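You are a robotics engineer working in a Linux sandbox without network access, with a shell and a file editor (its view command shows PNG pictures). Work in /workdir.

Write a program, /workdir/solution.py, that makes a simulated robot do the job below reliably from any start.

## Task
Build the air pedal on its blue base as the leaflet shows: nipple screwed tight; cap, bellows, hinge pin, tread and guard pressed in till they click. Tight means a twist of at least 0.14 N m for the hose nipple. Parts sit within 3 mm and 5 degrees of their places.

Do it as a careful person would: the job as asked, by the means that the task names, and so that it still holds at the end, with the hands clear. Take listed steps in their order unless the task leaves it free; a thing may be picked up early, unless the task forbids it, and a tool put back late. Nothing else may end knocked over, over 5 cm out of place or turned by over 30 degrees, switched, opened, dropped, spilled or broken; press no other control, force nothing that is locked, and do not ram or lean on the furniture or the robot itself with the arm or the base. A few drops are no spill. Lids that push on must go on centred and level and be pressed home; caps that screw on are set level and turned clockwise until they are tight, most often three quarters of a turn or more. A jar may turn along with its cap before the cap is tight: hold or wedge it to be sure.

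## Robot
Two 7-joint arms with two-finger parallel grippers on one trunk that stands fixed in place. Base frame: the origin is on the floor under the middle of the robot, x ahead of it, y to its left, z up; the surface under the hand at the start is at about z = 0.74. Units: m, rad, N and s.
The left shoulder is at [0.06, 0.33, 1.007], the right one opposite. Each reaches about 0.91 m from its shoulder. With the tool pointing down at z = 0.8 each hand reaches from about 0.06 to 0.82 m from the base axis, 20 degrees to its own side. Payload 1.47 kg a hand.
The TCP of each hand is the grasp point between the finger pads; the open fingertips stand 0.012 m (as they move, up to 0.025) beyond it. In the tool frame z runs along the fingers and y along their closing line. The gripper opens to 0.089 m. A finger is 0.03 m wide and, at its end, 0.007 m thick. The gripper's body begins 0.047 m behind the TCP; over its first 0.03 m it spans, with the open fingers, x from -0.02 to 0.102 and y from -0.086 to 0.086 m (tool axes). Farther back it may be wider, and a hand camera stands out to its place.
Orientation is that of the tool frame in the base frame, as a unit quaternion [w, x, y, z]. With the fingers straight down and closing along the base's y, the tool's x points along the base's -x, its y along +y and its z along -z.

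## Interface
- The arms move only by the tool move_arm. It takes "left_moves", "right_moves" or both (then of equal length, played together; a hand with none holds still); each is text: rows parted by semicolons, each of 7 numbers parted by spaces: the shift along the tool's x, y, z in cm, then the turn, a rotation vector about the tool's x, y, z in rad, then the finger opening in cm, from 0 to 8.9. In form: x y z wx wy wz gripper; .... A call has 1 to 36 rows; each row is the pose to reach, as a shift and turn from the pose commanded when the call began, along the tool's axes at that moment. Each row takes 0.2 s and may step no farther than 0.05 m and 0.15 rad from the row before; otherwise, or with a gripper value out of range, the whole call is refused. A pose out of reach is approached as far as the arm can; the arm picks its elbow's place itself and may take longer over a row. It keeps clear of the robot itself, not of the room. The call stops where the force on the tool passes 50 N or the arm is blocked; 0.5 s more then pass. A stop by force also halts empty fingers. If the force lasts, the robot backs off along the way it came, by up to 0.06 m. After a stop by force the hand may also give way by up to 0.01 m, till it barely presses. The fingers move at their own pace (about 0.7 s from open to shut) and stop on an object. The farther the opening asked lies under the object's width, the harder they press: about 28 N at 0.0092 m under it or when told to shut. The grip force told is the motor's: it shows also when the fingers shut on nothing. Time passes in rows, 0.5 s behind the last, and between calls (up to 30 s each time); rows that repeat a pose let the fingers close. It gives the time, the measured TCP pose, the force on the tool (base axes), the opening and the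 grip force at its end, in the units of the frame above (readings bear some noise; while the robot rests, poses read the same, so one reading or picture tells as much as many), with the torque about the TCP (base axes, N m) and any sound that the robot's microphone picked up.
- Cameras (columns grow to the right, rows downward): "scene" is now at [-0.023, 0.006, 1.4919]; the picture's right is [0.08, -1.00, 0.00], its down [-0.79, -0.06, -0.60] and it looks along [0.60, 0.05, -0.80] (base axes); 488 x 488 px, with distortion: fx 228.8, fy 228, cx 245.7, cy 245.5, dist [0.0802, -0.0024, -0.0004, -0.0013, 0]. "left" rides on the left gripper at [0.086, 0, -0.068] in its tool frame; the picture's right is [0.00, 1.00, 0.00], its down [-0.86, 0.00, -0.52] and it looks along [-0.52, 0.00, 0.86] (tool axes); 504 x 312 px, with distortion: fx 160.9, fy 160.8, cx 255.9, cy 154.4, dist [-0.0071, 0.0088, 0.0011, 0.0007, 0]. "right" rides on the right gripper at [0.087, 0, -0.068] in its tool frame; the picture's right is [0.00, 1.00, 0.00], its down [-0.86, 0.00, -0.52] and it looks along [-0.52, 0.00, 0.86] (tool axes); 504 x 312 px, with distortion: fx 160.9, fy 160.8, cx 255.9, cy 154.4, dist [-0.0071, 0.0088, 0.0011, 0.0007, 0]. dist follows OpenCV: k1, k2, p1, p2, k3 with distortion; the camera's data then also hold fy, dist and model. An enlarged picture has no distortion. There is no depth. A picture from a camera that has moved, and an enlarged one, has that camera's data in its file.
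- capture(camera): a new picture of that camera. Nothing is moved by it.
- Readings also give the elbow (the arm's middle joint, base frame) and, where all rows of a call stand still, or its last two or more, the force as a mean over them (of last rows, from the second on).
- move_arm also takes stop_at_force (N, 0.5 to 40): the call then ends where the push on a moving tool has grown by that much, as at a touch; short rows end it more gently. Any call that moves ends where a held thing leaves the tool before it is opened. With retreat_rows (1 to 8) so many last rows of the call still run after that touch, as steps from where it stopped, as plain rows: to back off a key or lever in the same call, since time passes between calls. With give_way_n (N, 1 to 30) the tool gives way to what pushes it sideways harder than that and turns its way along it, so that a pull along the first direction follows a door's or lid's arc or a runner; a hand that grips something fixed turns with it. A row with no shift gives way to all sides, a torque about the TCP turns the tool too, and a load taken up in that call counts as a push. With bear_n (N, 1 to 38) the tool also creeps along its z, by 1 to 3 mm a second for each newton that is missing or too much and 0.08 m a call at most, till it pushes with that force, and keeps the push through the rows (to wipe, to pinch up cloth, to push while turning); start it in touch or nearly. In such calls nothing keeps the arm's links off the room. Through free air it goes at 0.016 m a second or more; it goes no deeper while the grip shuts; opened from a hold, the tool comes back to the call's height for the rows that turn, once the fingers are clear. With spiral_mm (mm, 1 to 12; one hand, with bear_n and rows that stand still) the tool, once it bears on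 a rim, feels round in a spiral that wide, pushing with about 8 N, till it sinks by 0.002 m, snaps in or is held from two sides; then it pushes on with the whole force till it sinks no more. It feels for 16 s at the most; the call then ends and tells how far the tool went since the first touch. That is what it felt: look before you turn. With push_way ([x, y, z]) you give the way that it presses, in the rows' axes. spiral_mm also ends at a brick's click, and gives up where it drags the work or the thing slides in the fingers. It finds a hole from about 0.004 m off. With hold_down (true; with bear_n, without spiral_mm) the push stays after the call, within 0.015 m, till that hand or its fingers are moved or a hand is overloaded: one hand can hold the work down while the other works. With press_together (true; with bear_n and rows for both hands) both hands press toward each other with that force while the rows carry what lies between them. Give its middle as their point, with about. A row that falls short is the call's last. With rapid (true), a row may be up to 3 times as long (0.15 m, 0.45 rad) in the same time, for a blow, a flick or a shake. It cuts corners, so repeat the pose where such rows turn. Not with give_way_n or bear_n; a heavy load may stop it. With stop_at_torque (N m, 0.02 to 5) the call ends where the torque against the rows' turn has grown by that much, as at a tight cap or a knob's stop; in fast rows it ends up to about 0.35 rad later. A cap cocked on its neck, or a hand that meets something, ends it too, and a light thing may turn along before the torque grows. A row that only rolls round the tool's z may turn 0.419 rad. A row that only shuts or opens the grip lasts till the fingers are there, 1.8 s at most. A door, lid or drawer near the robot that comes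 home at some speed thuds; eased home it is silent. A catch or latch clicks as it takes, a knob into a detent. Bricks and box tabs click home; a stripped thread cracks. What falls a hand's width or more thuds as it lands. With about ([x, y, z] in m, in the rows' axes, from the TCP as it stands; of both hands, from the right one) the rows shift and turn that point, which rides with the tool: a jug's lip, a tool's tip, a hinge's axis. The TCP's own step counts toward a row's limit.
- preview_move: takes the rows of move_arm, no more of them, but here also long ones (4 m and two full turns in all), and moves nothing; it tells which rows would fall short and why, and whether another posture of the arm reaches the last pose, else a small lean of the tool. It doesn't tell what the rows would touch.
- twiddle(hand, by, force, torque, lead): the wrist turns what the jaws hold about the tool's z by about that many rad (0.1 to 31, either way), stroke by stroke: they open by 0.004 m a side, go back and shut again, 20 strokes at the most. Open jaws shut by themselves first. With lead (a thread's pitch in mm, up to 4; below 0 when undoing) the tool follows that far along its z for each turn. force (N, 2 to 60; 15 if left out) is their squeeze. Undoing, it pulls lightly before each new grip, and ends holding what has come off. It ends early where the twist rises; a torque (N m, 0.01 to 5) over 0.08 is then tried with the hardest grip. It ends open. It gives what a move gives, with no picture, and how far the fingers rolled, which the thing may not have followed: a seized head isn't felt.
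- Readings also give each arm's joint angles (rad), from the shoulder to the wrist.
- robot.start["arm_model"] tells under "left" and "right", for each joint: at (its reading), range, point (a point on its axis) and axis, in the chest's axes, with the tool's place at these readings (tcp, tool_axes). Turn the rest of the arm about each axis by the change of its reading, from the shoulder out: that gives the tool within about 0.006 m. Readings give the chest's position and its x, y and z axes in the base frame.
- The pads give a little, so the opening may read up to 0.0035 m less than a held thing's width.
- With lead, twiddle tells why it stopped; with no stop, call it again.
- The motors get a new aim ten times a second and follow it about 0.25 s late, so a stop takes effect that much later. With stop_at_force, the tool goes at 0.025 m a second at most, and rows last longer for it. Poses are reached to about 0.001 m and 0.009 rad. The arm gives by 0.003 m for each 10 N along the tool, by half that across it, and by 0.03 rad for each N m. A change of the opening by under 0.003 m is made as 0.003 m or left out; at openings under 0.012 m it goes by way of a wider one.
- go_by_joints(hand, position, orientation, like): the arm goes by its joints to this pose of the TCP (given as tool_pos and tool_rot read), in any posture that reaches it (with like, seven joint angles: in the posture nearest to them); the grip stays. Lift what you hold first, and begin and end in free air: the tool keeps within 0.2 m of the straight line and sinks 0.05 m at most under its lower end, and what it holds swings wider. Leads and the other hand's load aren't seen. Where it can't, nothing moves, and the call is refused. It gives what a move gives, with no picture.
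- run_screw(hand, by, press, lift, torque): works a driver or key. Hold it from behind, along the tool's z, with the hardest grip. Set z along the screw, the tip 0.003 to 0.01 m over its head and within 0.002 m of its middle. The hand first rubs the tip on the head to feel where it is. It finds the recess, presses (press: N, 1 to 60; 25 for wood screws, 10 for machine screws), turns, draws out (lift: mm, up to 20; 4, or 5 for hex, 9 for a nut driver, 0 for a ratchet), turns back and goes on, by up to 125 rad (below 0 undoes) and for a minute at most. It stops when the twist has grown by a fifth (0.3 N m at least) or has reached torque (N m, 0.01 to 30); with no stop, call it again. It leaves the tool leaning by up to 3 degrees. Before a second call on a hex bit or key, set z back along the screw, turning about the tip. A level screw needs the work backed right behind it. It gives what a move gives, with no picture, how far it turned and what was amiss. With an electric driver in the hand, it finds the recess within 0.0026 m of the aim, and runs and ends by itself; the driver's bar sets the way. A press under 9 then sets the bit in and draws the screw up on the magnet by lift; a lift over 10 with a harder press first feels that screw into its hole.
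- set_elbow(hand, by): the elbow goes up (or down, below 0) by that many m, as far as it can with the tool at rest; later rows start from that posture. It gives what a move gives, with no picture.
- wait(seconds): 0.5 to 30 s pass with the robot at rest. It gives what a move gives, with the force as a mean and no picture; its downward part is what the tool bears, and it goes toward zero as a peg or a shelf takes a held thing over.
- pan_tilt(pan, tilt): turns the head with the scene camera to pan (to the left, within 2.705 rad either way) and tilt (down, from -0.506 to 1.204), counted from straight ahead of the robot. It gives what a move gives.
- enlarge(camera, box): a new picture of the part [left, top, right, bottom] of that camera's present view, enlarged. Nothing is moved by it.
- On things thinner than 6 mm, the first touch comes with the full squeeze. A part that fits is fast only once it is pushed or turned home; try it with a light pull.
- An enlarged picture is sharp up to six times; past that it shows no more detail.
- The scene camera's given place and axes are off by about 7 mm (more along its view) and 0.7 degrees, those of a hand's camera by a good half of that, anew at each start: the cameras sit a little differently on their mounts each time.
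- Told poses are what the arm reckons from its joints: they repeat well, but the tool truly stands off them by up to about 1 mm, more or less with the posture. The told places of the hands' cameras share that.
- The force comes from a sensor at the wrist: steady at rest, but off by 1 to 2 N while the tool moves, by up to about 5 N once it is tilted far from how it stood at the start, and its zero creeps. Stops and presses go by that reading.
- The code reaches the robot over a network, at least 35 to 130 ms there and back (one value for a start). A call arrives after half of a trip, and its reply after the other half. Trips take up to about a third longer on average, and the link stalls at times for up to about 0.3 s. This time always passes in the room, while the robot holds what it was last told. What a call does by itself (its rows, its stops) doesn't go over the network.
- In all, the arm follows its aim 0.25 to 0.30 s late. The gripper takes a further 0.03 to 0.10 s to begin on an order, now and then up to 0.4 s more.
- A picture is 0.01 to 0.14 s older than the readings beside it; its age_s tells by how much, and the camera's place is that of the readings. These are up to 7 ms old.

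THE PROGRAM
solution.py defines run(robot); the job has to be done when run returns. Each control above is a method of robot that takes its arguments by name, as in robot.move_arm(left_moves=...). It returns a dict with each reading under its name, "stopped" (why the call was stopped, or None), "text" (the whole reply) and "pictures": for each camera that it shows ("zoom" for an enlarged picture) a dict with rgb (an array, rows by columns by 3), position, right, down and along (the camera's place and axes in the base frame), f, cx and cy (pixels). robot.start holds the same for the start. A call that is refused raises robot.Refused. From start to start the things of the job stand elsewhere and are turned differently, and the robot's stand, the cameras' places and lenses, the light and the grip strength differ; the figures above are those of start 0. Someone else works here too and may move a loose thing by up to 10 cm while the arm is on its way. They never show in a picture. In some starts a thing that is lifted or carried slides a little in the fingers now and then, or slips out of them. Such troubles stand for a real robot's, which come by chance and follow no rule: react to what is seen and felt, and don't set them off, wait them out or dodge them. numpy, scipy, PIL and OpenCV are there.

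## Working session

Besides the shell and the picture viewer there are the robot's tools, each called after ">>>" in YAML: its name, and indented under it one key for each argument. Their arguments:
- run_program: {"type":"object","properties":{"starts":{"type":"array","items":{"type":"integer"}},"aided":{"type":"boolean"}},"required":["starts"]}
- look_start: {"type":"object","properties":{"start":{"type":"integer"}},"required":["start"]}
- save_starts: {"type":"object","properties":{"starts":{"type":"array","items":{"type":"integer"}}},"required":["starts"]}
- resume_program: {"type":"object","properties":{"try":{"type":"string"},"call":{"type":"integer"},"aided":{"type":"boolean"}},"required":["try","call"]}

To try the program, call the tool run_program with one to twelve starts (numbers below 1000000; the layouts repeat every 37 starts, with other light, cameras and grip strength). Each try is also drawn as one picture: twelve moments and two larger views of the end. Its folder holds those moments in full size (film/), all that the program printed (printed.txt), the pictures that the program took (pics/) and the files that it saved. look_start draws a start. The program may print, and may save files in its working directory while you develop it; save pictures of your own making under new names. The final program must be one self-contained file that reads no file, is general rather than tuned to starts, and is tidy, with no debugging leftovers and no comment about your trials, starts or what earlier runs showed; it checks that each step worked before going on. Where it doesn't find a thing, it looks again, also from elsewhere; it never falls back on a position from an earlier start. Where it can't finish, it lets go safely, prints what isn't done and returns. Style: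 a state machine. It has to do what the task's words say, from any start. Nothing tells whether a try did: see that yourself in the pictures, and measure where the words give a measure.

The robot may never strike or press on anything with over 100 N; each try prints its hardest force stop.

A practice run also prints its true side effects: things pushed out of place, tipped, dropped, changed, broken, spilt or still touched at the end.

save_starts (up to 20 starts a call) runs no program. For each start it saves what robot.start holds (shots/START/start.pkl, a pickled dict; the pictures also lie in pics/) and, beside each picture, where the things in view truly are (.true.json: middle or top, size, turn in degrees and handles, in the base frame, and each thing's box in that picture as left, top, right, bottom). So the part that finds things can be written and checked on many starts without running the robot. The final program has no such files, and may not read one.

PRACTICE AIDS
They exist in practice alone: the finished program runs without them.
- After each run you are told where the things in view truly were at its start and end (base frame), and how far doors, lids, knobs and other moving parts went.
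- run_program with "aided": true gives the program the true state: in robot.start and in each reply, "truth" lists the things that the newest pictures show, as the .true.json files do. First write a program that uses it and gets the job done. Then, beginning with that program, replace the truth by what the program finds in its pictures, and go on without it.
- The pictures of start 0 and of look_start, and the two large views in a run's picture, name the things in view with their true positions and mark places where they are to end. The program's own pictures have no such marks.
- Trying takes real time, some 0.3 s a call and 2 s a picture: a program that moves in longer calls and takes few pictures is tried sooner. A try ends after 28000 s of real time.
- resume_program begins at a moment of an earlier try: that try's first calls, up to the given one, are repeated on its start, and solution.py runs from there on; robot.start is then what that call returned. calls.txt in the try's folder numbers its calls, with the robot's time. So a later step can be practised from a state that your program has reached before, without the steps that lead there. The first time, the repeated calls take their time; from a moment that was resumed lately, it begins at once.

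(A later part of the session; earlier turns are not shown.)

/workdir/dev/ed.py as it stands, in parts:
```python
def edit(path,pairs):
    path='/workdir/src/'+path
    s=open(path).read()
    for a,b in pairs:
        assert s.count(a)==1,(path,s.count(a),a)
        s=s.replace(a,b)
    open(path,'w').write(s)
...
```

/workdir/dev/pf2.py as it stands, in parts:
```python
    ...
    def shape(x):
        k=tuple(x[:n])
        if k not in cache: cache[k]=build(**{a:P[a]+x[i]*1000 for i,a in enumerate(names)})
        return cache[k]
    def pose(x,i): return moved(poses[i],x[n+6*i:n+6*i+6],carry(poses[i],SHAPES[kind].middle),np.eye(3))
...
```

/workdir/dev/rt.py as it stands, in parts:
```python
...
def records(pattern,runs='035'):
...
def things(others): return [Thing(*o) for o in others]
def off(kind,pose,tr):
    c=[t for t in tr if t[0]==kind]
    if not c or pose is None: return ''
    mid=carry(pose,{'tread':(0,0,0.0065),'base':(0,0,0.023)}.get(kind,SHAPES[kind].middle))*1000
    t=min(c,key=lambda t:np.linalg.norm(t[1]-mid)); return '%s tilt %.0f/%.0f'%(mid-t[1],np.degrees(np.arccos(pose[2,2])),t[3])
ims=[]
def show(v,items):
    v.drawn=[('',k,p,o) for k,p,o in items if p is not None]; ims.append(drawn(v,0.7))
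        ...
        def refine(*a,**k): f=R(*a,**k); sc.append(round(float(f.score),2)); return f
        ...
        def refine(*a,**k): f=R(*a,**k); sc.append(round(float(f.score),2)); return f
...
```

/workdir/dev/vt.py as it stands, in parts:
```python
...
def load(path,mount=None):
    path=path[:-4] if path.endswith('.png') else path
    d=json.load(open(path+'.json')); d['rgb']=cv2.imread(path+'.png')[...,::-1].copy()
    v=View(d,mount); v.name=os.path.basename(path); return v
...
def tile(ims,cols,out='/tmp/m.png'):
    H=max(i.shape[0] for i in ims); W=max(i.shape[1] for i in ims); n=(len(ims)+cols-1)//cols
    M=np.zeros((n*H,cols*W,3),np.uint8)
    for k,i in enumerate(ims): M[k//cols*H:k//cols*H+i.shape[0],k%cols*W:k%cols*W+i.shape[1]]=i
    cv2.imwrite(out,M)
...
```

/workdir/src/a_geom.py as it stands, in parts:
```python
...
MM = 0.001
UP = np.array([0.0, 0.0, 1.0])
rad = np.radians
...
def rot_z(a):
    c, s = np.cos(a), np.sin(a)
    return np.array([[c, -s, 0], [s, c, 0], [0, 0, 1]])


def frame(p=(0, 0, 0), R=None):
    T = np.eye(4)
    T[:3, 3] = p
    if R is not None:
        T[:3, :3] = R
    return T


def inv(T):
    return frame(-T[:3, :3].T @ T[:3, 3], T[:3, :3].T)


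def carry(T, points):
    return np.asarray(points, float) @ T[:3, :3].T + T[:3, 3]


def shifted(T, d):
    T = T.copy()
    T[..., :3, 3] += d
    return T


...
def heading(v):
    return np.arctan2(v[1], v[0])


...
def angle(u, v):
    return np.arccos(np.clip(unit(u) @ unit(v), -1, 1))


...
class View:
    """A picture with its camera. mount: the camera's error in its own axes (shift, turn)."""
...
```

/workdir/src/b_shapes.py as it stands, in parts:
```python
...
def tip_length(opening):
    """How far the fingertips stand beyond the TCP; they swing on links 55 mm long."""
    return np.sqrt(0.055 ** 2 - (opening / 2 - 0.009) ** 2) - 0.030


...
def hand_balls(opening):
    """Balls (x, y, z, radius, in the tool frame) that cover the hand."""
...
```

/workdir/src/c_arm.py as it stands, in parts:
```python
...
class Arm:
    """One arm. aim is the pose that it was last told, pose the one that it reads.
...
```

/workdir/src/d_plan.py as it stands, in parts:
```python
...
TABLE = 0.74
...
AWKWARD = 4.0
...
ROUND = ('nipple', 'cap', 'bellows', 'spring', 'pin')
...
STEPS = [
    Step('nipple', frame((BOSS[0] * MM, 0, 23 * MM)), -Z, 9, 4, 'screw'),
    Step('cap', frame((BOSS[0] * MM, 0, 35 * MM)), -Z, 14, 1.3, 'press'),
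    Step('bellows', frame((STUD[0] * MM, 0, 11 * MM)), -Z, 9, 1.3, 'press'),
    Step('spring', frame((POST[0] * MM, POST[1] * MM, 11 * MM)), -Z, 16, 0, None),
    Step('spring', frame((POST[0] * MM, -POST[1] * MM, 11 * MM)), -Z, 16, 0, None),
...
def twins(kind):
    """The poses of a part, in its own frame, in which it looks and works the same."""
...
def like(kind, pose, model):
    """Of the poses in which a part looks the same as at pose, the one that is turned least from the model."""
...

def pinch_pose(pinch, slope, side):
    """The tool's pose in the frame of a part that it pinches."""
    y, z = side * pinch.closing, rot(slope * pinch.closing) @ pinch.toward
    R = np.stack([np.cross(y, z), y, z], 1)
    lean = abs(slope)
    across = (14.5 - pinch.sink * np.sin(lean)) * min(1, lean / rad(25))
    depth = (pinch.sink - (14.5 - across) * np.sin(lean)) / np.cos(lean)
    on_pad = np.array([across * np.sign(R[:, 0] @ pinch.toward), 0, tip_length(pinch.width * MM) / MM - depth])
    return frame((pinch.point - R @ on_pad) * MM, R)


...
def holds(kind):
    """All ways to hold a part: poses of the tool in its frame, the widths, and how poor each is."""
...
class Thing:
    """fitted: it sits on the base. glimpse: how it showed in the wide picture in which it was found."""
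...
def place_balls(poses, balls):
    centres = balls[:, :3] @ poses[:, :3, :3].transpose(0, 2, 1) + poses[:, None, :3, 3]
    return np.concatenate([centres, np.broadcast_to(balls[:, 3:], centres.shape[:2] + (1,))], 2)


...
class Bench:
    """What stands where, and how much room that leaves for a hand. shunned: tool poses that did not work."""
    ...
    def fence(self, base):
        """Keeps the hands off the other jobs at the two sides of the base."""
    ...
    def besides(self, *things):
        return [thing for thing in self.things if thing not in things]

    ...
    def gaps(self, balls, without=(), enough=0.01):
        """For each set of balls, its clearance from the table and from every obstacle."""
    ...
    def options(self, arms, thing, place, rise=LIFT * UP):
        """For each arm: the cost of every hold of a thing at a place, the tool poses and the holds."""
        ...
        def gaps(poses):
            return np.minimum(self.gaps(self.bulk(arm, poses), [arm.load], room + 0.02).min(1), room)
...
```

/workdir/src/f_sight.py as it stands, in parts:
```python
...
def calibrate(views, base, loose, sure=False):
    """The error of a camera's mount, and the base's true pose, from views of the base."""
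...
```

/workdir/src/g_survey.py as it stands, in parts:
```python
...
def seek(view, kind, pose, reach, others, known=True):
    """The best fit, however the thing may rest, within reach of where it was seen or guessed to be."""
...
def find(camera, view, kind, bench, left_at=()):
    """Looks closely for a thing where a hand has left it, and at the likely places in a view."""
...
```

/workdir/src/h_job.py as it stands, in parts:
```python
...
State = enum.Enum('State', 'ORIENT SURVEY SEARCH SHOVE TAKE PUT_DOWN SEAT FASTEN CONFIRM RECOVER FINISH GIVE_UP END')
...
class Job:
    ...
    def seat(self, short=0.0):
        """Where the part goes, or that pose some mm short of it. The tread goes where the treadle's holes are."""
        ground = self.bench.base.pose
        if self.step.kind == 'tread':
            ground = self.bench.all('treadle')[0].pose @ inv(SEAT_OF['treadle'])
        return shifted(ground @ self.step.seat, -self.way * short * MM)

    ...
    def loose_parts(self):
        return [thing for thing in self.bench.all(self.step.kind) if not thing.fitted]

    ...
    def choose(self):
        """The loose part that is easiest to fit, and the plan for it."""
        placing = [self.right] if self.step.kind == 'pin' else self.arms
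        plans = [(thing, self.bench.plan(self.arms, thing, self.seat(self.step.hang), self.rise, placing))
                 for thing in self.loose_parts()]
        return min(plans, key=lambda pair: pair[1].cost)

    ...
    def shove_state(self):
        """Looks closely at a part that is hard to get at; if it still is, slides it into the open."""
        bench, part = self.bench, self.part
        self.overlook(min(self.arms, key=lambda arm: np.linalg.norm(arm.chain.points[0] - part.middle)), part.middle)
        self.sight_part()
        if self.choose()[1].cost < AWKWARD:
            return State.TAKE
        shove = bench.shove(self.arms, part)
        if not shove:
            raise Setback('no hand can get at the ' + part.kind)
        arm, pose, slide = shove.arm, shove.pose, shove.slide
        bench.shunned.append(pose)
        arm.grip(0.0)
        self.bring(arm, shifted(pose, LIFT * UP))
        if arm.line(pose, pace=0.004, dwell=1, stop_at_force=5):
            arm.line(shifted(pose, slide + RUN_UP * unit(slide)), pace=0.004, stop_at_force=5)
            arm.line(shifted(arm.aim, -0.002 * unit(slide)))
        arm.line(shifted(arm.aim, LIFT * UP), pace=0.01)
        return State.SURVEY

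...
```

View /tmp/m.png

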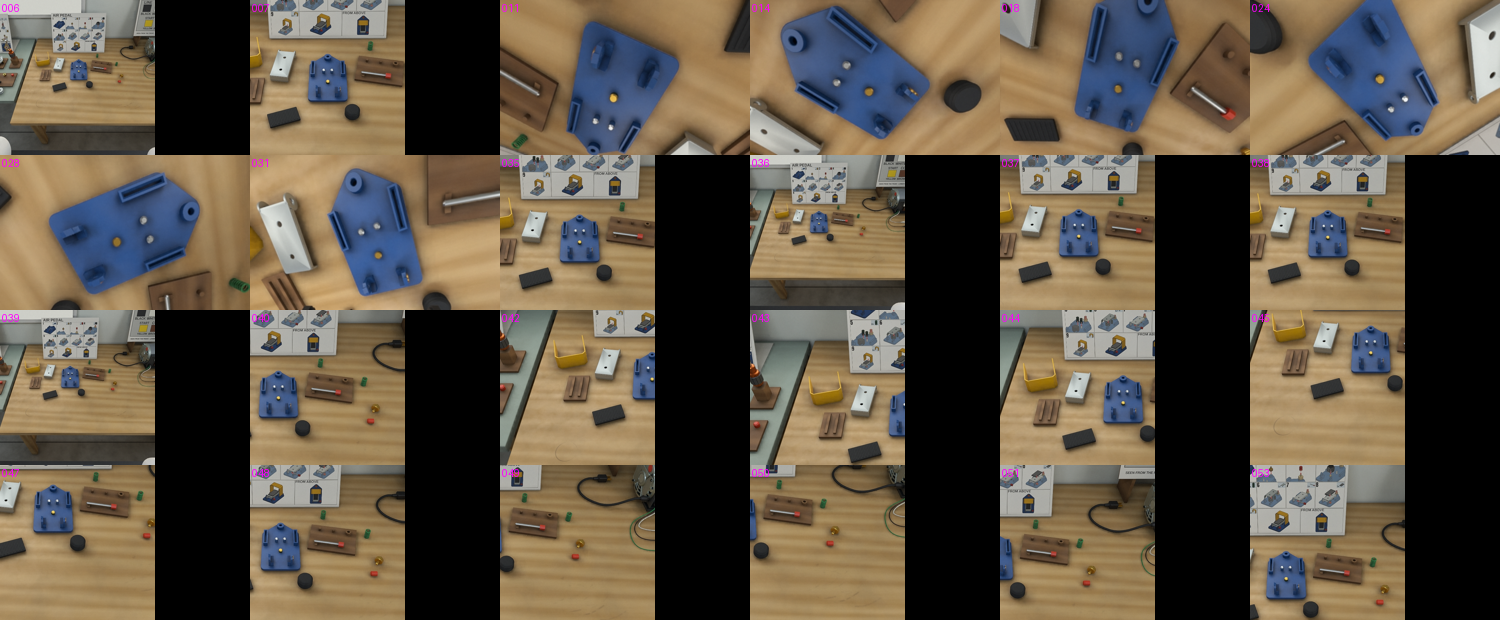

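```bash
cd /workdir && cat > /tmp/a.py <<'E'
import sys, json, pickle, types
exec(''.join(open('/workdir/src/'+f).read() for f in sorted(__import__('os').listdir('/workdir/src')) if f.endswith('.py')))
from PIL import Image
np.set_printoptions(precision=1,suppress=True)
D='runs/045_start100005/pics/'
st=pickle.load(open('runs/046_start100005/start.pkl','rb'))
def V(n,mount=None,hand=None):
    d=json.load(open(D+'%03d_zoom.json'%n)); d['rgb']=np.asarray(Image.open(D+'%03d_zoom.png'%n).convert('RGB')); v=View(d,mount)
    if hand: v.hand=(v.told@inv(SEAT),hand)
    return v
v=pickle.load(open('runs/046_start100005/v/098.pkl','rb')); SEAT=inv(v['hand'][0])@v['told']
base=frame((0.694,0,TABLE))
mr,f=calibrate([V(n,None,0.089) for n in (24,28,31)],base,0.55); print(mr*1000,f.score,f.pose[:3,3]*1000)
ms,f=calibrate([V(35)],f.pose,1,True); print(ms*1000,f.score)
b=Bench(); b.base=Thing('base',f.pose); b.things=[b.base]; b.fence(b.base)
class Cam:
    def __init__(s,ns): s.ns=list(ns)
    def look(s,*a): return V(s.ns.pop(0),ms)
def d(t,p=None):
    p=t.pose if p is None else p
    return carry(p,t.shape.middle)*1000, 'origin',p[:3,3]*1000,'yaw %.1f'%np.degrees(heading(p[:3,0] if t.kind=='board' else p[:3,2])),'tilt %.1f'%np.degrees(np.arccos(p[2,2]))
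t=find(Cam([40]),V(39,ms),'board',b); print(*d(t))
t=find(Cam([48,49]),V(39,ms),'pin',b); print(*d(t))
arms=[Arm(types.SimpleNamespace(start=st),s) for s in ('left','right')]
def plan():
    step=STEPS[6]; seat=shifted(b.base.pose@step.seat,-Y*0.0013)
    p=b.plan(arms,t,seat,-Y*(step.clear+5)*MM,arms[1:]); print('plan',p.cost,p.stopover is None); return p
plan()
for n,o in ((461,0.034),(465,0.089)):
    f=seek(V(n,mr,o),'pin',t.pose,0.02,b.besides(t)); t.pose=like('pin',f.pose,t.pose); print(n,f.score,*d(t)); plan()
E
python3 /tmp/a.py
```

```text
[ 0.8  1.1 -3.  -3.   0.9  1.9] 0.7064572363905969 [693.9  -1.1 740. ]
[-0.2 -5.6  4.  12.7 -5.8 -0.7] 0.7661413568646074
[ 723.5 -170.3  750.5] origin [ 723.5 -170.3  740. ] yaw -101.0 tilt 0.0
[ 701.3 -155.5  754.9] origin [ 692.8 -185.8  757.2] yaw -105.5 tilt 85.8
plan 0.9718220649649119 True
461 0.9269406531386861 [ 696.4 -153.1  756.9] origin [ 690.3 -184.   756.9] yaw -101.2 tilt 90.1
plan inf True
465 0.9017727015347656 [ 696.5 -153.6  757.1] origin [ 690.5 -184.6  757.1] yaw -101.0 tilt 90.0
plan inf True
```

```bash
cd /workdir && cat >> /tmp/a.py <<'E'
np.set_printoptions(precision=2,suppress=True,linewidth=200)
step=STEPS[6]; seat=shifted(b.base.pose@step.seat,-Y*0.0013)
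print('take',{a.side:o[0] for a,o in b.options(arms,t,t.pose).items()})
print('leave',{a.side:o[0] for a,o in b.options(arms,t,seat,-Y*0.083).items()})
poses,w,_=holds('pin')
for k in range(len(poses)):
    tools=t.pose@twins('pin')@poses[k]
    i=tools[:,2,2].argmin()
    print(k,tools[i,2,:3], tools[i,:3,3]*1000,[b.gaps(place_balls(tools[i:i+1],hand_balls(o)),[t])[0,[0,-2,-1]]*1000 for o in (0.016,0.034)])
E
python3 /tmp/a.py | tail -24
```

```text
461 0.9269406531386861 [ 696.4 -153.1  756.9] origin [ 690.3 -184.   756.9] yaw -101.2 tilt 90.1
plan inf True
465 0.9017727015347656 [ 696.5 -153.6  757.1] origin [ 690.5 -184.6  757.1] yaw -101.0 tilt 90.0
plan inf True
take {'left': array([inf, inf, inf, inf, inf, inf, inf, inf, inf, inf, inf, inf, inf, inf, inf, inf, inf, inf]), 'right': array([inf, inf, inf, inf, inf, inf, inf, inf, inf, inf, inf, inf, inf, inf, inf, inf, inf, inf])}
leave {'left': array([inf, inf, inf, inf, inf, inf, inf, inf, inf, inf, inf, inf, inf, inf, inf, inf, inf, inf]), 'right': array([0.12,  inf,  inf,  inf, 0.04,  inf, 0.44,  inf,  inf,  inf,  inf,  inf,  inf,  inf,  inf,  inf,  inf,  inf])}
0 [ 0.    0.13 -0.99] [ 689.31 -203.69  776.18] [array([ 9.73, 10.  ,  0.68]), array([ 9.15, 10.  ,  0.11])]
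1 [-0.   -0.13 -0.99] [ 689.31 -203.69  776.18] [array([ 9.73, 10.  ,  0.68]), array([ 9.15, 10.  ,  0.11])]
2 [-0.21  0.13 -0.97] [ 689.98 -201.86  778.63] [array([ 9.72, 10.  ,  0.66]), array([ 9.13, 10.  ,  0.08])]
3 [ 0.21 -0.13 -0.97] [ 689.98 -201.86  778.63] [array([ 9.72, 10.  ,  0.66]), array([ 9.13, 10.  ,  0.08])]
4 [ 0.    0.13 -0.99] [ 688.74 -206.63  776.19] [array([ 9.73, 10.  ,  0.68]), array([ 9.15, 10.  ,  0.11])]
5 [-0.   -0.13 -0.99] [ 688.74 -206.63  776.19] [array([ 9.73, 10.  ,  0.68]), array([ 9.15, 10.  ,  0.11])]
6 [-0.21  0.13 -0.97] [ 689.41 -204.81  778.63] [array([ 9.72, 10.  ,  0.66]), array([ 9.13, 10.  ,  0.07])]
7 [ 0.21 -0.13 -0.97] [ 689.41 -204.81  778.63] [array([ 9.72, 10.  ,  0.66]), array([ 9.13, 10.  ,  0.07])]
8 [ 0.    0.13 -0.99] [ 691.44 -192.9   776.48] [array([10.02, 10.  ,  0.98]), array([ 9.44, 10.  ,  0.41])]
9 [-0.   -0.13 -0.99] [ 691.44 -192.9   776.48] [array([10.02, 10.  ,  0.98]), array([ 9.44, 10.  ,  0.41])]
10 [ 0.42  0.13 -0.9 ] [ 691.42 -195.52  780.23] [array([ 9.93, 10.  ,  0.89]), array([ 9.3 , 10.  ,  0.27])]
11 [-0.42 -0.13 -0.9 ] [ 691.42 -195.52  780.23] [array([ 9.93, 10.  ,  0.89]), array([ 9.3 , 10.  ,  0.27])]
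12 [-0.42  0.13 -0.9 ] [ 692.4  -190.45  780.23] [array([ 9.93, 10.  ,  0.89]), array([ 9.31, 10.  ,  0.27])]
13 [ 0.42 -0.13 -0.9 ] [ 692.4  -190.45  780.23] [array([ 9.93, 10.  ,  0.89]), array([ 9.31, 10.  ,  0.27])]
14 [ 0.66  0.13 -0.74] [ 692.98 -187.14  779.73] [array([ 9.77, 10.  ,  0.73]), array([ 9.05, 10.  ,  0.01])]
15 [-0.66 -0.13 -0.74] [ 692.98 -187.14  779.73] [array([ 9.77, -3.28,  0.73]), array([ 9.05, -3.28,  0.01])]
16 [-0.66  0.13 -0.74] [ 690.72 -198.81  779.74] [array([ 9.77, 10.  ,  0.73]), array([ 9.05, 10.  ,  0.01])]
17 [ 0.66 -0.13 -0.74] [ 690.72 -198.81  779.74] [array([ 9.77, 10.  ,  0.73]), array([ 9.05, 10.  ,  0.01])]
```

```bash
cd /workdir && python3 - <<'E'
import sys; sys.path.insert(0,'dev')
from ed import *
edit('d_plan.py',[('''def pinch_pose(pinch, slope, side):''','''def squared(kind, pose):
    """The pose of a part; a round one that does not stand is rolled about its axis till its y is level."""
    return pose @ frame(R=rot_z(heading(pose[2]))) if kind in ROUND and abs(pose[2, 2]) < 0.99 else pose


def pinch_pose(pinch, slope, side):''')])
edit('h_job.py',[('''        plans = [(thing, self.bench.plan(self.arms, thing, self.seat(self.step.hang), self.rise, placing))
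                 for thing in self.loose_parts()]
''','''        plans = []
        for thing in self.loose_parts():
            thing.pose = squared(thing.kind, thing.pose)
            plans.append((thing, self.bench.plan(self.arms, thing, self.seat(self.step.hang), self.rise, placing)))
'''),
('''        if self.choose()[1].cost < AWKWARD:
''','''        if self.choose()[1].cost < AWKWARD and self.visits[State.SHOVE] % 3:
''')])
E
sed -i 's/^def plan():/def plan():\n    t.pose=squared("pin",t.pose)/' /tmp/a.py; python3 /tmp/a.py | sed -n 3,9p; cat dev/ov.py | head -50; ls -d runs/03[5-9]* runs/04* | wc -l; ls runs | cut -c1-3 | uniq -c | tail -14
```

```text
[ 723.5 -170.3  750.5] origin [ 723.5 -170.3  740. ] yaw -101.0 tilt 0.0
[ 701.3 -155.5  754.9] origin [ 692.8 -185.8  757.2] yaw -105.5 tilt 85.8
plan 0.43625794373563154 True
461 0.9269406531388675 [ 696.4 -153.1  756.9] origin [ 690.3 -184.   756.9] yaw -101.2 tilt 90.1
plan 0.5432238895760589 True
465 0.901772701534725 [ 696.5 -153.6  757.1] origin [ 690.5 -184.6  757.1] yaw -101.0 tilt 90.0
plan 0.5081793592273485 True
# ov.py run[_start] cols scale views... -> /tmp/m.png
import sys
args=sys.argv[1:]
exec(open('/workdir/dev/ld.py').read())
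def rundir(a):
    r,_,s=a.partition('_'); return sorted(glob.glob('/workdir/runs/%03d_start%s'%(int(r),s or '*')))[0]
def getview(d,n):
    q=pickle.load(open('%s/v/%03d.pkl'%(d,n),'rb')); T=q['told']
    v=View(dict(rgb=cv2.imdecode(q['jpg'],1),right=T[:3,0],down=T[:3,1],along=T[:3,2],position=T[:3,3],f=q['f'],cx=q['centre'][0],cy=q['centre'][1]))
    v.pose=q['pose']; v.eye=v.pose[:3,3]; v.hand=q['hand']; v.drawn=q['drawn']; v.n=n; v.cam=q['cam']; return v
def drawn(v,sc):
    im=cv2.resize(v.rgb[...,::-1],None,fx=sc,fy=sc,interpolation=cv2.INTER_CUBIC)
    for (tag,kind,pose,others),col in zip(v.drawn,[(255,0,255),(0,255,255),(255,255,0),(0,0,255)]*5):
        o=Outline(v,SHAPES[kind],pose,covers_in(v,[Thing(*t) for t in others]),6/sc)
        for p in (o.pixels+0.5)*sc-0.5: cv2.circle(im,(int(round(p[0]*4)),int(round(p[1]*4))),3,col,-1,cv2.LINE_AA,2)
    if v.hand: im=im[::-1,::-1].copy()
    cv2.putText(im,'v%d %s '%(v.n,v.cam)+' '.join(d[1] for d in v.drawn),(3,12),0,0.45,(0,0,255),1); return im
if __name__=='__main__' and args:
    ims=[]; d=rundir(args[0])
    for a in args[3:]:
        if ':' in a: r,a=a.split(':'); d=rundir(r)
        lo,_,hi=a.partition('-')
        ims+=[drawn(getview(d,n),float(args[2])) for n in range(int(lo),int(hi or lo)+1)]
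    tile(ims,int(args[1]))
68
     12 032
      1 033
     12 034
     12 035
      1 037
     12 038
      1 039
     12 040
      1 041
      1 042
      1 043
     12 044
     12 045
      3 046
```

```bash
cd /workdir && cat > /tmp/b.py <<'E'
import sys; sys.argv=sys.argv[:1]
exec(open('/workdir/dev/rt.py').read())
for runs in ('038','040','044','046'):
  for s,v,m,tr in records(r'\s+load v(\d+) (\w+) ([\d.]+)/([\d.]+) in tool (.*)',runs):
    _,kind,pose,others=[x for x in v.drawn if x[0]=='load'][0]
    o=off(kind,pose,tr)
    if not o: continue
    e=np.array(o[1:o.index(']')].split(),float)
    pads=carry(v.hand[0],(0,0,0.012))
    if kind!='bellows' and float(m.group(4))<0.55 or np.linalg.norm(e)>2.3 and kind!='guard' or float(m.group(4))>float(m.group(3))+0.1:
        print(runs,s,v.n,kind,m.group(3),m.group(4),'view %.0f'%np.degrees(angle(v.eye-pads,UP)),o,m.group(5))
E
python3 /tmp/b.py | cut -c1-150 | awk '{k=$1 $2 $4; if (c[k]++<2) print}'
```

```text
038 12 97 spring 0.53 0.53 view 20 [-0.1  0.1  1.7] tilt 0/0 [0.2 0.4 0.4][-0.0 -0.4 -0.0]
038 12 98 spring 0.52 0.52 view 20 [-0.5  0.   1.8] tilt 0/0 [-0.1 -0.0 -0.2][0.0 0.0 0.0]
038 13 27 nipple 0.51 0.51 view 10 [-0.  -0.2  1.3] tilt 0/0 [0.2 0.2 0.0][0.0 -0.0 0.0]
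038 13 51 spring 0.72 0.72 view 35 [1.9 0.7 2. ] tilt 0/0 [-0.4 0.4 -0.2][-0.0 -0.3 -0.0]
038 13 52 spring 0.71 0.71 view 35 [1.9 1.2 1.5] tilt 1/0 [0.1 0.1 0.0][-0.0 0.1 -0.0]
038 13 72 pin 0.57 0.74 view 46 [-1.1  1.3  0.4] tilt 91/89 [-0.6 1.1 -0.6][-0.0 -1.2 -1.5]
038 13 80 tread 0.66 0.86 view 48 [-0.9 -0.3 -1.2] tilt 1/1 [0.3 0.1 0.8][0.5 -0.6 -0.8]
038 26 86 pin 0.69 0.76 view 48 [ 0.5 -0.4  2.6] tilt 93/90 [-0.2 -0.3 -3.2][-0.0 -3.3 0.1]
038 35 30 nipple 0.45 0.45 view 9 [-0.5 -0.3 -0.7] tilt 0/1 [0.2 0.9 0.3][-0.0 -0.0 -0.0]
038 35 75 pin 0.71 0.71 view 47 [-1.7  1.2  1.3] tilt 91/90 [-0.3 1.5 -1.4][-0.0 -1.3 0.0]
038 35 82 tread 0.80 0.80 view 60 [-3.9  0.2 -0.6] tilt 1/2 [0.3 -0.0 0.0][0.0 -0.6 0.0]
038 35 83 tread 0.75 0.75 view 59 [-5.1  1.1 -0.8] tilt 1/0 [-0.9 -0.2 0.3][-0.0 0.2 -0.1]
038 4 34 nipple 0.50 0.50 view 10 [-1.3 -0.5 -0.1] tilt 0/1 [-0.6 0.6 -0.5][0.0 -0.0 0.0]
038 4 45 cap 0.69 0.87 view 86 [-1.  -0.4  0.6] tilt 1/0 [-0.2 1.4 0.1][-1.0 -0.2 0.8]
038 4 88 tread 0.45 0.52 view 62 [-0.3 -0.5  0.6] tilt 1/1 [0.4 -0.2 -0.1][0.0 -0.4 -0.0]
038 6 55 cap 0.59 0.59 view 18 [-2.2 -0.9 -0.2] tilt 0/15 [0.0 0.1 0.0][0.0 -0.0 0.0]
038 6 78 spring 0.52 0.52 view 17 [-0.9 -0.7  0.5] tilt 0/0 [-0.1 -0.1 -0.0][0.0 0.0 0.0]
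038 6 84 treadle 0.59 0.86 view 46 [-1.6 -0.4 -0.1] tilt 1/1 [-0.0 0.4 3.2][-0.2 0.7 -0.4]
038 6 85 treadle 0.66 0.88 view 46 [-0.8 -0.1  0.1] tilt 1/1 [0.1 -0.2 -0.6][-0.1 -0.0 0.0]
038 6 101 tread 0.69 0.79 view 48 [-2.   0.7 -0.6] tilt 1/1 [-0.3 -0.8 0.7][-0.4 -0.9 0.8]
038 6 102 tread 0.69 0.79 view 48 [-1.8 -0.7  0.3] tilt 1/1 [0.4 0.6 -0.8][0.4 0.7 -0.8]
038 7 41 cap 0.67 0.80 view 94 [ 2.  -0.4  0.6] tilt 1/1 [0.3 -1.1 -0.0][0.5 -0.7 -0.5]
038 9 27 nipple 0.47 0.47 view 11 [ 0.1 -1.2  0.4] tilt 0/1 [0.1 1.7 0.0][0.0 -0.1 0.0]
038 9 77 pin 0.63 0.75 view 45 [-1.   1.6 -0.3] tilt 90/90 [-0.8 0.3 0.4][-0.0 -0.4 0.8]
038 9 78 pin 0.62 0.76 view 45 [-0.8  1.3 -1. ] tilt 90/90 [0.1 -0.3 0.4][0.0 -0.2 0.1]
040 0 26 nipple 0.53 0.53 view 8 [-0.7 -1.4  0.5] tilt 0/1 [-0.2 0.3 -0.1][-0.0 -0.0 -0.0]
040 18 89 tread 0.65 0.86 view 33 [-1.4 -0.1 -1.9] tilt 2/1 [-1.8 0.1 1.0][-0.7 -1.3 0.2]
040 19 29 nipple 0.53 0.53 view 10 [-1.1 -1.1 -0.4] tilt 0/1 [-0.6 0.7 -0.5][-0.0 -0.2 -0.0]
040 19 60 spring 0.54 0.54 view 19 [-0.4 -0.1 -0.3] tilt 0/0 [-0.4 0.3 -0.4][-0.1 -0.4 -0.1]
040 19 61 spring 0.54 0.54 view 19 [-0.7 -0.5 -0.4] tilt 0/0 [0.2 -0.3 0.2][0.0 0.1 0.0]
040 20 28 nipple 0.49 0.49 view 10 [ 0.1  0.5 -0.1] tilt 0/0 [0.3 0.1 0.2][0.0 0.1 0.0]
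040 20 29 nipple 0.48 0.48 view 10 [0.1 0.7 0.2] tilt 0/0 [0.0 -0.0 0.0][0.0 -0.0 0.0]
040 20 72 spring 0.49 0.49 view 18 [1.3 0.9 1.2] tilt 0/0 [0.0 0.3 -0.1][0.1 0.4 0.0]
040 20 93 tread 0.76 0.76 view 46 [-1.   2.  -0.8] tilt 1/1 [-0.0 -0.6 -0.3][0.0 -0.2 0.0]
040 22 35 cap 0.47 0.67 view 85 [-0.4  1.3  0.1] tilt 1/0 [0.9 -0.1 1.6][-0.6 1.1 0.5]
040 22 36 cap 0.53 0.78 view 86 [0.1 1.3 0.1] tilt 2/1 [-0.2 -1.3 -0.6][1.1 -2.0 -0.8]
040 22 81 tread 0.61 0.61 view 61 [-2.5 -1.1 -1.2] tilt 0/1 [-0.2 -0.3 -0.0][-0.0 -0.3 0.0]
040 23 46 bellows 0.67 0.78 view 46 [-1.2  0.8 -0.6] tilt 1/0 [-1.4 -0.7 0.2][0.9 0.8 0.0]
040 24 63 spring 0.49 0.49 view 21 [-0.1 -0.4  1.5] tilt 0/0 [-0.0 -0.6 -0.3][0.0 0.3 0.0]
040 25 86 tread 0.71 0.71 view 47 [-2.1 -0.6 -0.9] tilt 0/1 [-0.2 0.3 -0.3][-0.0 -0.3 -0.1]
040 27 58 spring 0.81 0.81 view 32 [-0.1  2.2  0.7] tilt 0/1 [0.4 -1.3 0.4][-0.0 0.1 -0.0]
040 27 86 tread 0.68 0.85 view 48 [-1.7  0.7 -2.4] tilt 1/2 [-0.5 -0.9 0.8][1.1 -0.9 0.0]
040 27 87 tread 0.79 0.79 view 46 [-1.4  1.2 -1.7] tilt 1/1 [0.7 -0.3 -0.8][-1.0 0.4 0.0]
040 28 27 nipple 0.50 0.50 view 12 [-0.2 -0.6 -0.1] tilt 0/1 [-0.3 0.4 -0.3][-0.0 -0.1 -0.0]
040 28 28 nipple 0.52 0.52 view 12 [-0.8 -0.3  0.7] tilt 0/0 [0.1 0.2 0.0][0.0 0.0 0.0]
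040 29 42 cap 0.79 0.79 view 91 [ 2.3 -0.6 -0. ] tilt 0/3 [0.2 0.1 0.1][-0.0 0.0 0.0]
040 29 78 pin 0.71 0.71 view 45 [ 0.8 -2.3 -0.1] tilt 91/90 [-0.2 -0.4 -0.6][0.0 -0.6 -0.1]
040 29 79 pin 0.71 0.71 view 44 [ 1.4 -2.   1.2] tilt 90/89 [0.0 -0.2 -0.4][-0.0 -0.4 0.1]
040 31 59 spring 0.54 0.54 view 21 [-0.  -1.   1.8] tilt 0/0 [0.2 -0.1 0.5][-0.1 -0.4 -0.1]
040 31 60 spring 0.54 0.54 view 21 [ 0.1 -0.9  1. ] tilt 0/0 [-0.3 0.1 -0.5][0.0 0.1 0.0]
044 10 61 spring 0.49 0.49 view 21 [0.8 0.4 1.7] tilt 0/0 [0.0 0.0 0.0][0.0 0.0 0.0]
044 10 62 spring 0.42 0.42 view 21 [0.4 0.1 1.1] tilt 0/0 [0.0 0.0 0.0][0.0 -0.0 0.0]
044 14 32 nipple 0.54 0.54 view 9 [ 0.2 -0.4  0.4] tilt 0/0 [-0.5 0.9 -0.5][-0.0 -0.2 -0.0]
044 14 40 cap 0.67 0.86 view 85 [ 0.3 -0.6  1.2] tilt 1/0 [-1.0 0.6 -1.2][-1.0 -1.1 0.8]
044 14 76 treadle 0.60 0.75 view 46 [-0.6  0.3  0.8] tilt 2/2 [0.3 -0.5 4.3][0.1 -1.8 -0.0]
044 14 77 treadle 0.61 0.75 view 44 [-1.   1.1  0.7] tilt 0/0 [-0.3 0.1 -0.4][-0.2 0.6 0.2]
044 16 31 nipple 0.54 0.54 view 10 [ 0.9 -0.1 -1.3] tilt 0/1 [0.5 -0.1 0.5][-0.0 0.1 -0.0]
044 16 32 nipple 0.45 0.45 view 10 [ 0.1 -0.8 -2. ] tilt 0/1 [-0.5 0.1 -0.5][0.0 -0.1 0.0]
044 16 59 spring 0.69 0.72 view 35 [1.6 1.1 1.9] tilt 0/1 [-0.2 -0.2 -0.2][0.0 -0.0 0.0]
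044 2 77 nipple 0.57 0.67 view 90 [ 0.1 -0.3  0.3] tilt 0/3 [0.4 0.2 0.4][0.0 0.2 -0.0]
044 2 122 spring 0.54 0.54 view 20 [-1.1 -0.8  1.6] tilt 0/0 [-0.0 -0.2 -0.1][-0.0 -0.1 -0.0]
044 2 128 treadle 0.39 0.81 view 34 [-0.5 -0.6  0. ] tilt 4/4 [0.0 0.6 2.8][-0.1 3.9 -0.3]
044 2 129 treadle 0.38 0.84 view 38 [ 0.3 -0.6  1. ] tilt 0/0 [-0.0 -0.2 -0.1][-0.0 0.2 -0.1]
044 2 143 tread 0.65 0.76 view 47 [-0.4  1.2 -1.1] tilt 2/3 [-0.6 -0.2 0.6][1.4 -1.5 0.2]
044 2 144 tread 0.56 0.72 view 45 [-0.5  1.7 -0.8] tilt 1/1 [0.5 -0.3 -0.8][0.4 -0.1 0.6]
044 2 153 guard 0.52 0.52 view 4 [-2.   0.8 -0.7] tilt 1/1 [-0.3 0.0 0.1][-0.0 -0.6 -0.1]
044 3 61 spring 0.52 0.52 view 21 [ 0.3 -0.5  1. ] tilt 0/0 [-0.1 -0.1 -0.1][-0.0 0.1 -0.0]
044 30 62 spring 0.53 0.53 view 18 [1.3 0.3 1.1] tilt 0/0 [0.1 0.3 0.0][0.0 0.1 0.0]
044 32 27 nipple 0.51 0.51 view 10 [-1.   0.8  0.8] tilt 0/0 [-0.4 0.2 -0.5][-0.0 -0.2 -0.0]
044 32 76 pin 0.68 0.74 view 48 [-2.   1.4 -0.9] tilt 90/90 [-0.0 1.1 0.4][0.0 0.2 -0.0]
044 32 78 pin 0.67 0.74 view 48 [-1.8  1.8 -0.6] tilt 90/90 [0.3 0.4 -0.0][0.0 -0.2 -0.3]
044 33 50 cap 0.53 0.70 view 86 [0.8 0.2 0.3] tilt 2/3 [-1.1 -0.4 -1.5][-0.4 -2.2 0.3]
044 33 103 guard 0.46 0.79 view 48 [-0.4 -0.6 -0.4] tilt 1/0 [0.3 -0.3 6.3][0.2 0.8 0.2]
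044 33 104 guard 0.51 0.76 view 49 [-0.2 -1.1  0.4] tilt 0/1 [-0.3 -0.1 0.0][-0.0 -0.2 -0.2]
044 34 47 bellows 0.34 0.82 view 64 [0.6 0.1 0.4] tilt 1/1 [2.0 0.3 4.4][-0.2 -0.7 0.1]
044 34 48 bellows 0.21 0.63 view 63 [ 0.3 -0.3  0.5] tilt 1/0 [0.5 -0.0 -1.8][0.3 0.0 -0.1]
044 34 65 spring 0.46 0.46 view 21 [-0.4 -0.7  1.6] tilt 0/0 [0.0 0.0 -0.1][0.0 0.3 0.0]
044 34 72 treadle 0.41 0.76 view 49 [ 0.5 -0.3  0.8] tilt 2/0 [0.5 0.8 4.7][0.7 1.7 0.9]
044 34 73 treadle 0.41 0.72 view 51 [-1.4 -0.  -0.1] tilt 1/2 [-1.1 -0.8 0.9][-0.7 -1.2 -0.4]
044 34 80 pin 0.69 0.75 view 44 [-2.1  0.8  0.5] tilt 88/86 [-0.4 0.9 1.2][-0.0 1.6 -0.2]
044 34 81 pin 0.68 0.75 view 46 [-1.9  1.2  1.5] tilt 90/88 [-0.1 -0.0 -0.7][-0.0 -0.6 0.0]
044 34 86 tread 0.64 0.77 view 59 [-0.3  0.1 -1.2] tilt 1/1 [0.2 -1.4 0.8][-0.8 -1.0 -1.4]
044 34 87 tread 0.70 0.83 view 57 [-0.3  0.4 -0.4] tilt 1/1 [-0.0 0.1 -1.2][-0.2 0.7 0.2]
044 35 30 nipple 0.43 0.43 view 9 [-0.  -1.1 -0.1] tilt 0/1 [-0.2 0.9 0.1][-0.0 -0.0 -0.0]
044 35 77 pin 0.57 0.68 view 47 [-2.1  0.8  0.1] tilt 90/90 [-0.6 1.3 -0.0][0.0 0.2 0.6]
044 35 78 pin 0.61 0.75 view 47 [-2.   0.1  0.8] tilt 90/90 [0.2 -0.3 -0.5][0.0 -0.6 0.2]
046 100005 60 cap 0.61 0.81 view 87 [1.4 0.2 0.3] tilt 1/0 [-0.4 1.6 0.0][-1.2 1.0 0.9]
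046 100005 87 spring 0.54 0.54 view 77 [ 0.5 -0.2  0.6] tilt 0/0 [-0.2 0.0 -0.1][-0.0 0.1 0.0]
046 100005 93 treadle 0.45 0.67 view 49 [ 0.5 -0.5  0.3] tilt 1/0 [-0.3 0.1 5.9][-0.6 0.1 -0.3]
046 100005 94 treadle 0.56 0.76 view 49 [ 1.2 -0.2  0.3] tilt 0/0 [0.3 0.0 -0.2][0.3 0.3 0.1]
046 100005 111 tread 0.67 0.85 view 49 [-0.3 -0.1 -1.2] tilt 1/1 [-0.1 0.1 0.9][-1.2 -0.9 -0.7]
046 100005 120 guard 0.36 0.62 view 93 [ 0.4 -0.7 -0.5] tilt 3/4 [1.5 -0.1 2.3][-0.2 3.2 -0.2]
046 100005 121 guard 0.39 0.63 view 96 [ 0.4 -0.5 -0.3] tilt 0/0 [0.1 0.0 -0.1][-0.0 0.2 0.1]
046 100007 30 nipple 0.44 0.44 view 9 [-2.7  1.1  2.7] tilt 0/4 [0.0 0.0 0.0][0.0 0.0 0.0]
046 100007 31 nipple 0.43 0.43 view 9 [-2.4  1.1  2. ] tilt 0/4 [0.0 -0.0 0.0][-0.0 -0.0 -0.0]
046 100007 79 spring 0.52 0.52 view 20 [-1.4 -0.5  0.9] tilt 0/1 [-0.1 -1.5 -0.1][0.0 -0.2 0.0]
046 100007 80 spring 0.50 0.50 view 19 [-1.4 -0.3  1. ] tilt 0/0 [-0.2 0.0 -0.3][-0.0 -0.1 -0.0]
046 100008 63 spring 0.54 0.54 view 18 [ 0.2 -0.3  0.1] tilt 0/0 [0.0 0.3 0.1][0.0 0.0 0.0]
046 100008 71 treadle 0.52 0.74 view 46 [-0.8  0.8  0.6] tilt 1/2 [-0.4 -0.2 6.2][-0.1 -1.6 -0.2]
046 100008 83 tread 0.71 0.71 view 62 [-2.5  0.2 -0.4] tilt 0/1 [-0.9 -0.4 0.1][0.0 0.0 0.1]
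```

```bash
cd /workdir && cat > /tmp/c.py <<'E'
import sys; sys.argv=sys.argv[:1]
exec(open('/workdir/dev/rt.py').read())
for runs in ('038','040','044','046'):
  seen=collections.Counter()
  for s,v,m,tr in records(r'\s+load v(\d+) (\w+) ([\d.]+)/([\d.]+) in tool (.*)',runs):
    _,kind,pose,others=[x for x in v.drawn if x[0]=='load'][0]
    pads=carry(v.hand[0],(0,0,tip_length(v.hand[1])-0.008))
    if angle(v.eye-pads,UP)>rad(30) or not off(kind,pose,tr): continue
    seen[s,kind]+=1
    if seen[s,kind]>2: continue
    R=v.hand[0][:3,:3]; oth=things(others)
    f=refine([v],kind,shifted(pose,0.002*R[:,2]),(0.002,0.001,0.003,0.03,0.06,0.03),oth,0.007,R,pads)
    if f.score>float(m.group(4))+0.06:
        print(runs,s,v.n,kind,m.group(4),'-> %.2f'%f.score,off(kind,pose,tr),'->',off(kind,f.pose,tr),flush=True)
        show(v,[(kind,pose,others),(kind,f.pose,others)])
tile(ims[:20],4)
E
python3 /tmp/c.py
```

```text
038 17 29 nipple 0.67 -> 0.79 [ 0.3 -1.7  1. ] tilt 0/1 -> [ 0.4 -1.7 -0.1] tilt 1/1
038 17 30 nipple 0.58 -> 0.65 [-0.6 -0.8  1.5] tilt 0/1 -> [-0.4 -0.8  0.3] tilt 1/1
038 35 30 nipple 0.45 -> 0.53 [-0.5 -0.3 -0.7] tilt 0/1 -> [ 0.   0.4 -3.3] tilt 1/1
038 6 33 nipple 0.65 -> 0.71 [-1.8 -0.9 -0.6] tilt 0/1 -> [-1.5 -0.9 -1.7] tilt 2/1
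038 9 26 nipple 0.55 -> 0.70 [0.1 0.9 0.4] tilt 0/1 -> [ 0.7  1.  -3.7] tilt 2/1
038 9 27 nipple 0.47 -> 0.59 [ 0.1 -1.2  0.4] tilt 0/1 -> [-0.3  0.2 -2.8] tilt 2/1
040 0 26 nipple 0.53 -> 0.66 [-0.7 -1.4  0.5] tilt 0/1 -> [ 0.4 -1.8 -2.9] tilt 1/1
040 18 34 nipple 0.65 -> 0.71 [ 0.3 -1.4 -0.2] tilt 0/0 -> [ 0.3 -1.6  0.6] tilt 0/0
040 18 35 nipple 0.56 -> 0.63 [ 0.6 -1.1 -0.9] tilt 0/0 -> [ 1.4 -0.3 -3.8] tilt 1/0
040 19 28 nipple 0.60 -> 0.67 [ 0.1 -0.5  0.3] tilt 0/0 -> [ 0.3 -1.3 -3.1] tilt 1/0
040 19 60 spring 0.54 -> 0.63 [-0.4 -0.1 -0.3] tilt 0/0 -> [-0.6  0.1 -0.6] tilt 1/0
040 19 61 spring 0.54 -> 0.62 [-0.7 -0.5 -0.4] tilt 0/0 -> [-0.8 -0.5 -0.2] tilt 2/0
040 31 59 spring 0.54 -> 0.63 [-0.  -1.   1.8] tilt 0/0 -> [-0.2 -0.7  1.1] tilt 1/0
044 16 31 nipple 0.54 -> 0.65 [ 0.9 -0.1 -1.3] tilt 0/1 -> [ 2.1  0.4 -4.4] tilt 2/1
044 16 32 nipple 0.45 -> 0.59 [ 0.1 -0.8 -2. ] tilt 0/1 -> [ 2.1  0.2 -5.2] tilt 1/1
044 2 121 spring 0.57 -> 0.66 [-0.7 -0.4  1. ] tilt 0/0 -> [-1.1  0.   0.3] tilt 1/0
044 2 122 spring 0.54 -> 0.60 [-1.1 -0.8  1.6] tilt 0/0 -> [-1.3 -0.6  1.3] tilt 1/0
044 2 153 guard 0.52 -> 0.90 [-2.   0.8 -0.7] tilt 1/1 -> [ 0.2  0.5 -0.7] tilt 1/1
044 3 30 nipple 0.68 -> 0.79 [ 1.  -0.3 -0.1] tilt 0/1 -> [ 1.2 -0.4 -0.8] tilt 3/1
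044 3 31 nipple 0.59 -> 0.66 [-0.  -0.8  0.4] tilt 0/1 -> [ 0.8 -0.9 -1.9] tilt 2/1
044 30 26 nipple 0.61 -> 0.68 [ 0.8 -0.3  1.6] tilt 0/1 -> [ 1.8 -0.3 -3.7] tilt 1/1
044 32 27 nipple 0.51 -> 0.57 [-1.   0.8  0.8] tilt 0/0 -> [0.  0.9 0.4] tilt 1/0
044 34 65 spring 0.46 -> 0.52 [-0.4 -0.7  1.6] tilt 0/0 -> [-0.5 -0.1  1. ] tilt 1/0
044 35 30 nipple 0.43 -> 0.51 [-0.  -1.1 -0.1] tilt 0/1 -> [ 0.5 -0.1 -2.6] tilt 2/1
046 100007 30 nipple 0.44 -> 0.82 [-2.7  1.1  2.7] tilt 0/4 -> [-0.2 -0.5  0. ] tilt 6/4
046 100007 31 nipple 0.43 -> 0.56 [-2.4  1.1  2. ] tilt 0/4 -> [-0.6 -0.2  0.9] tilt 2/4
```

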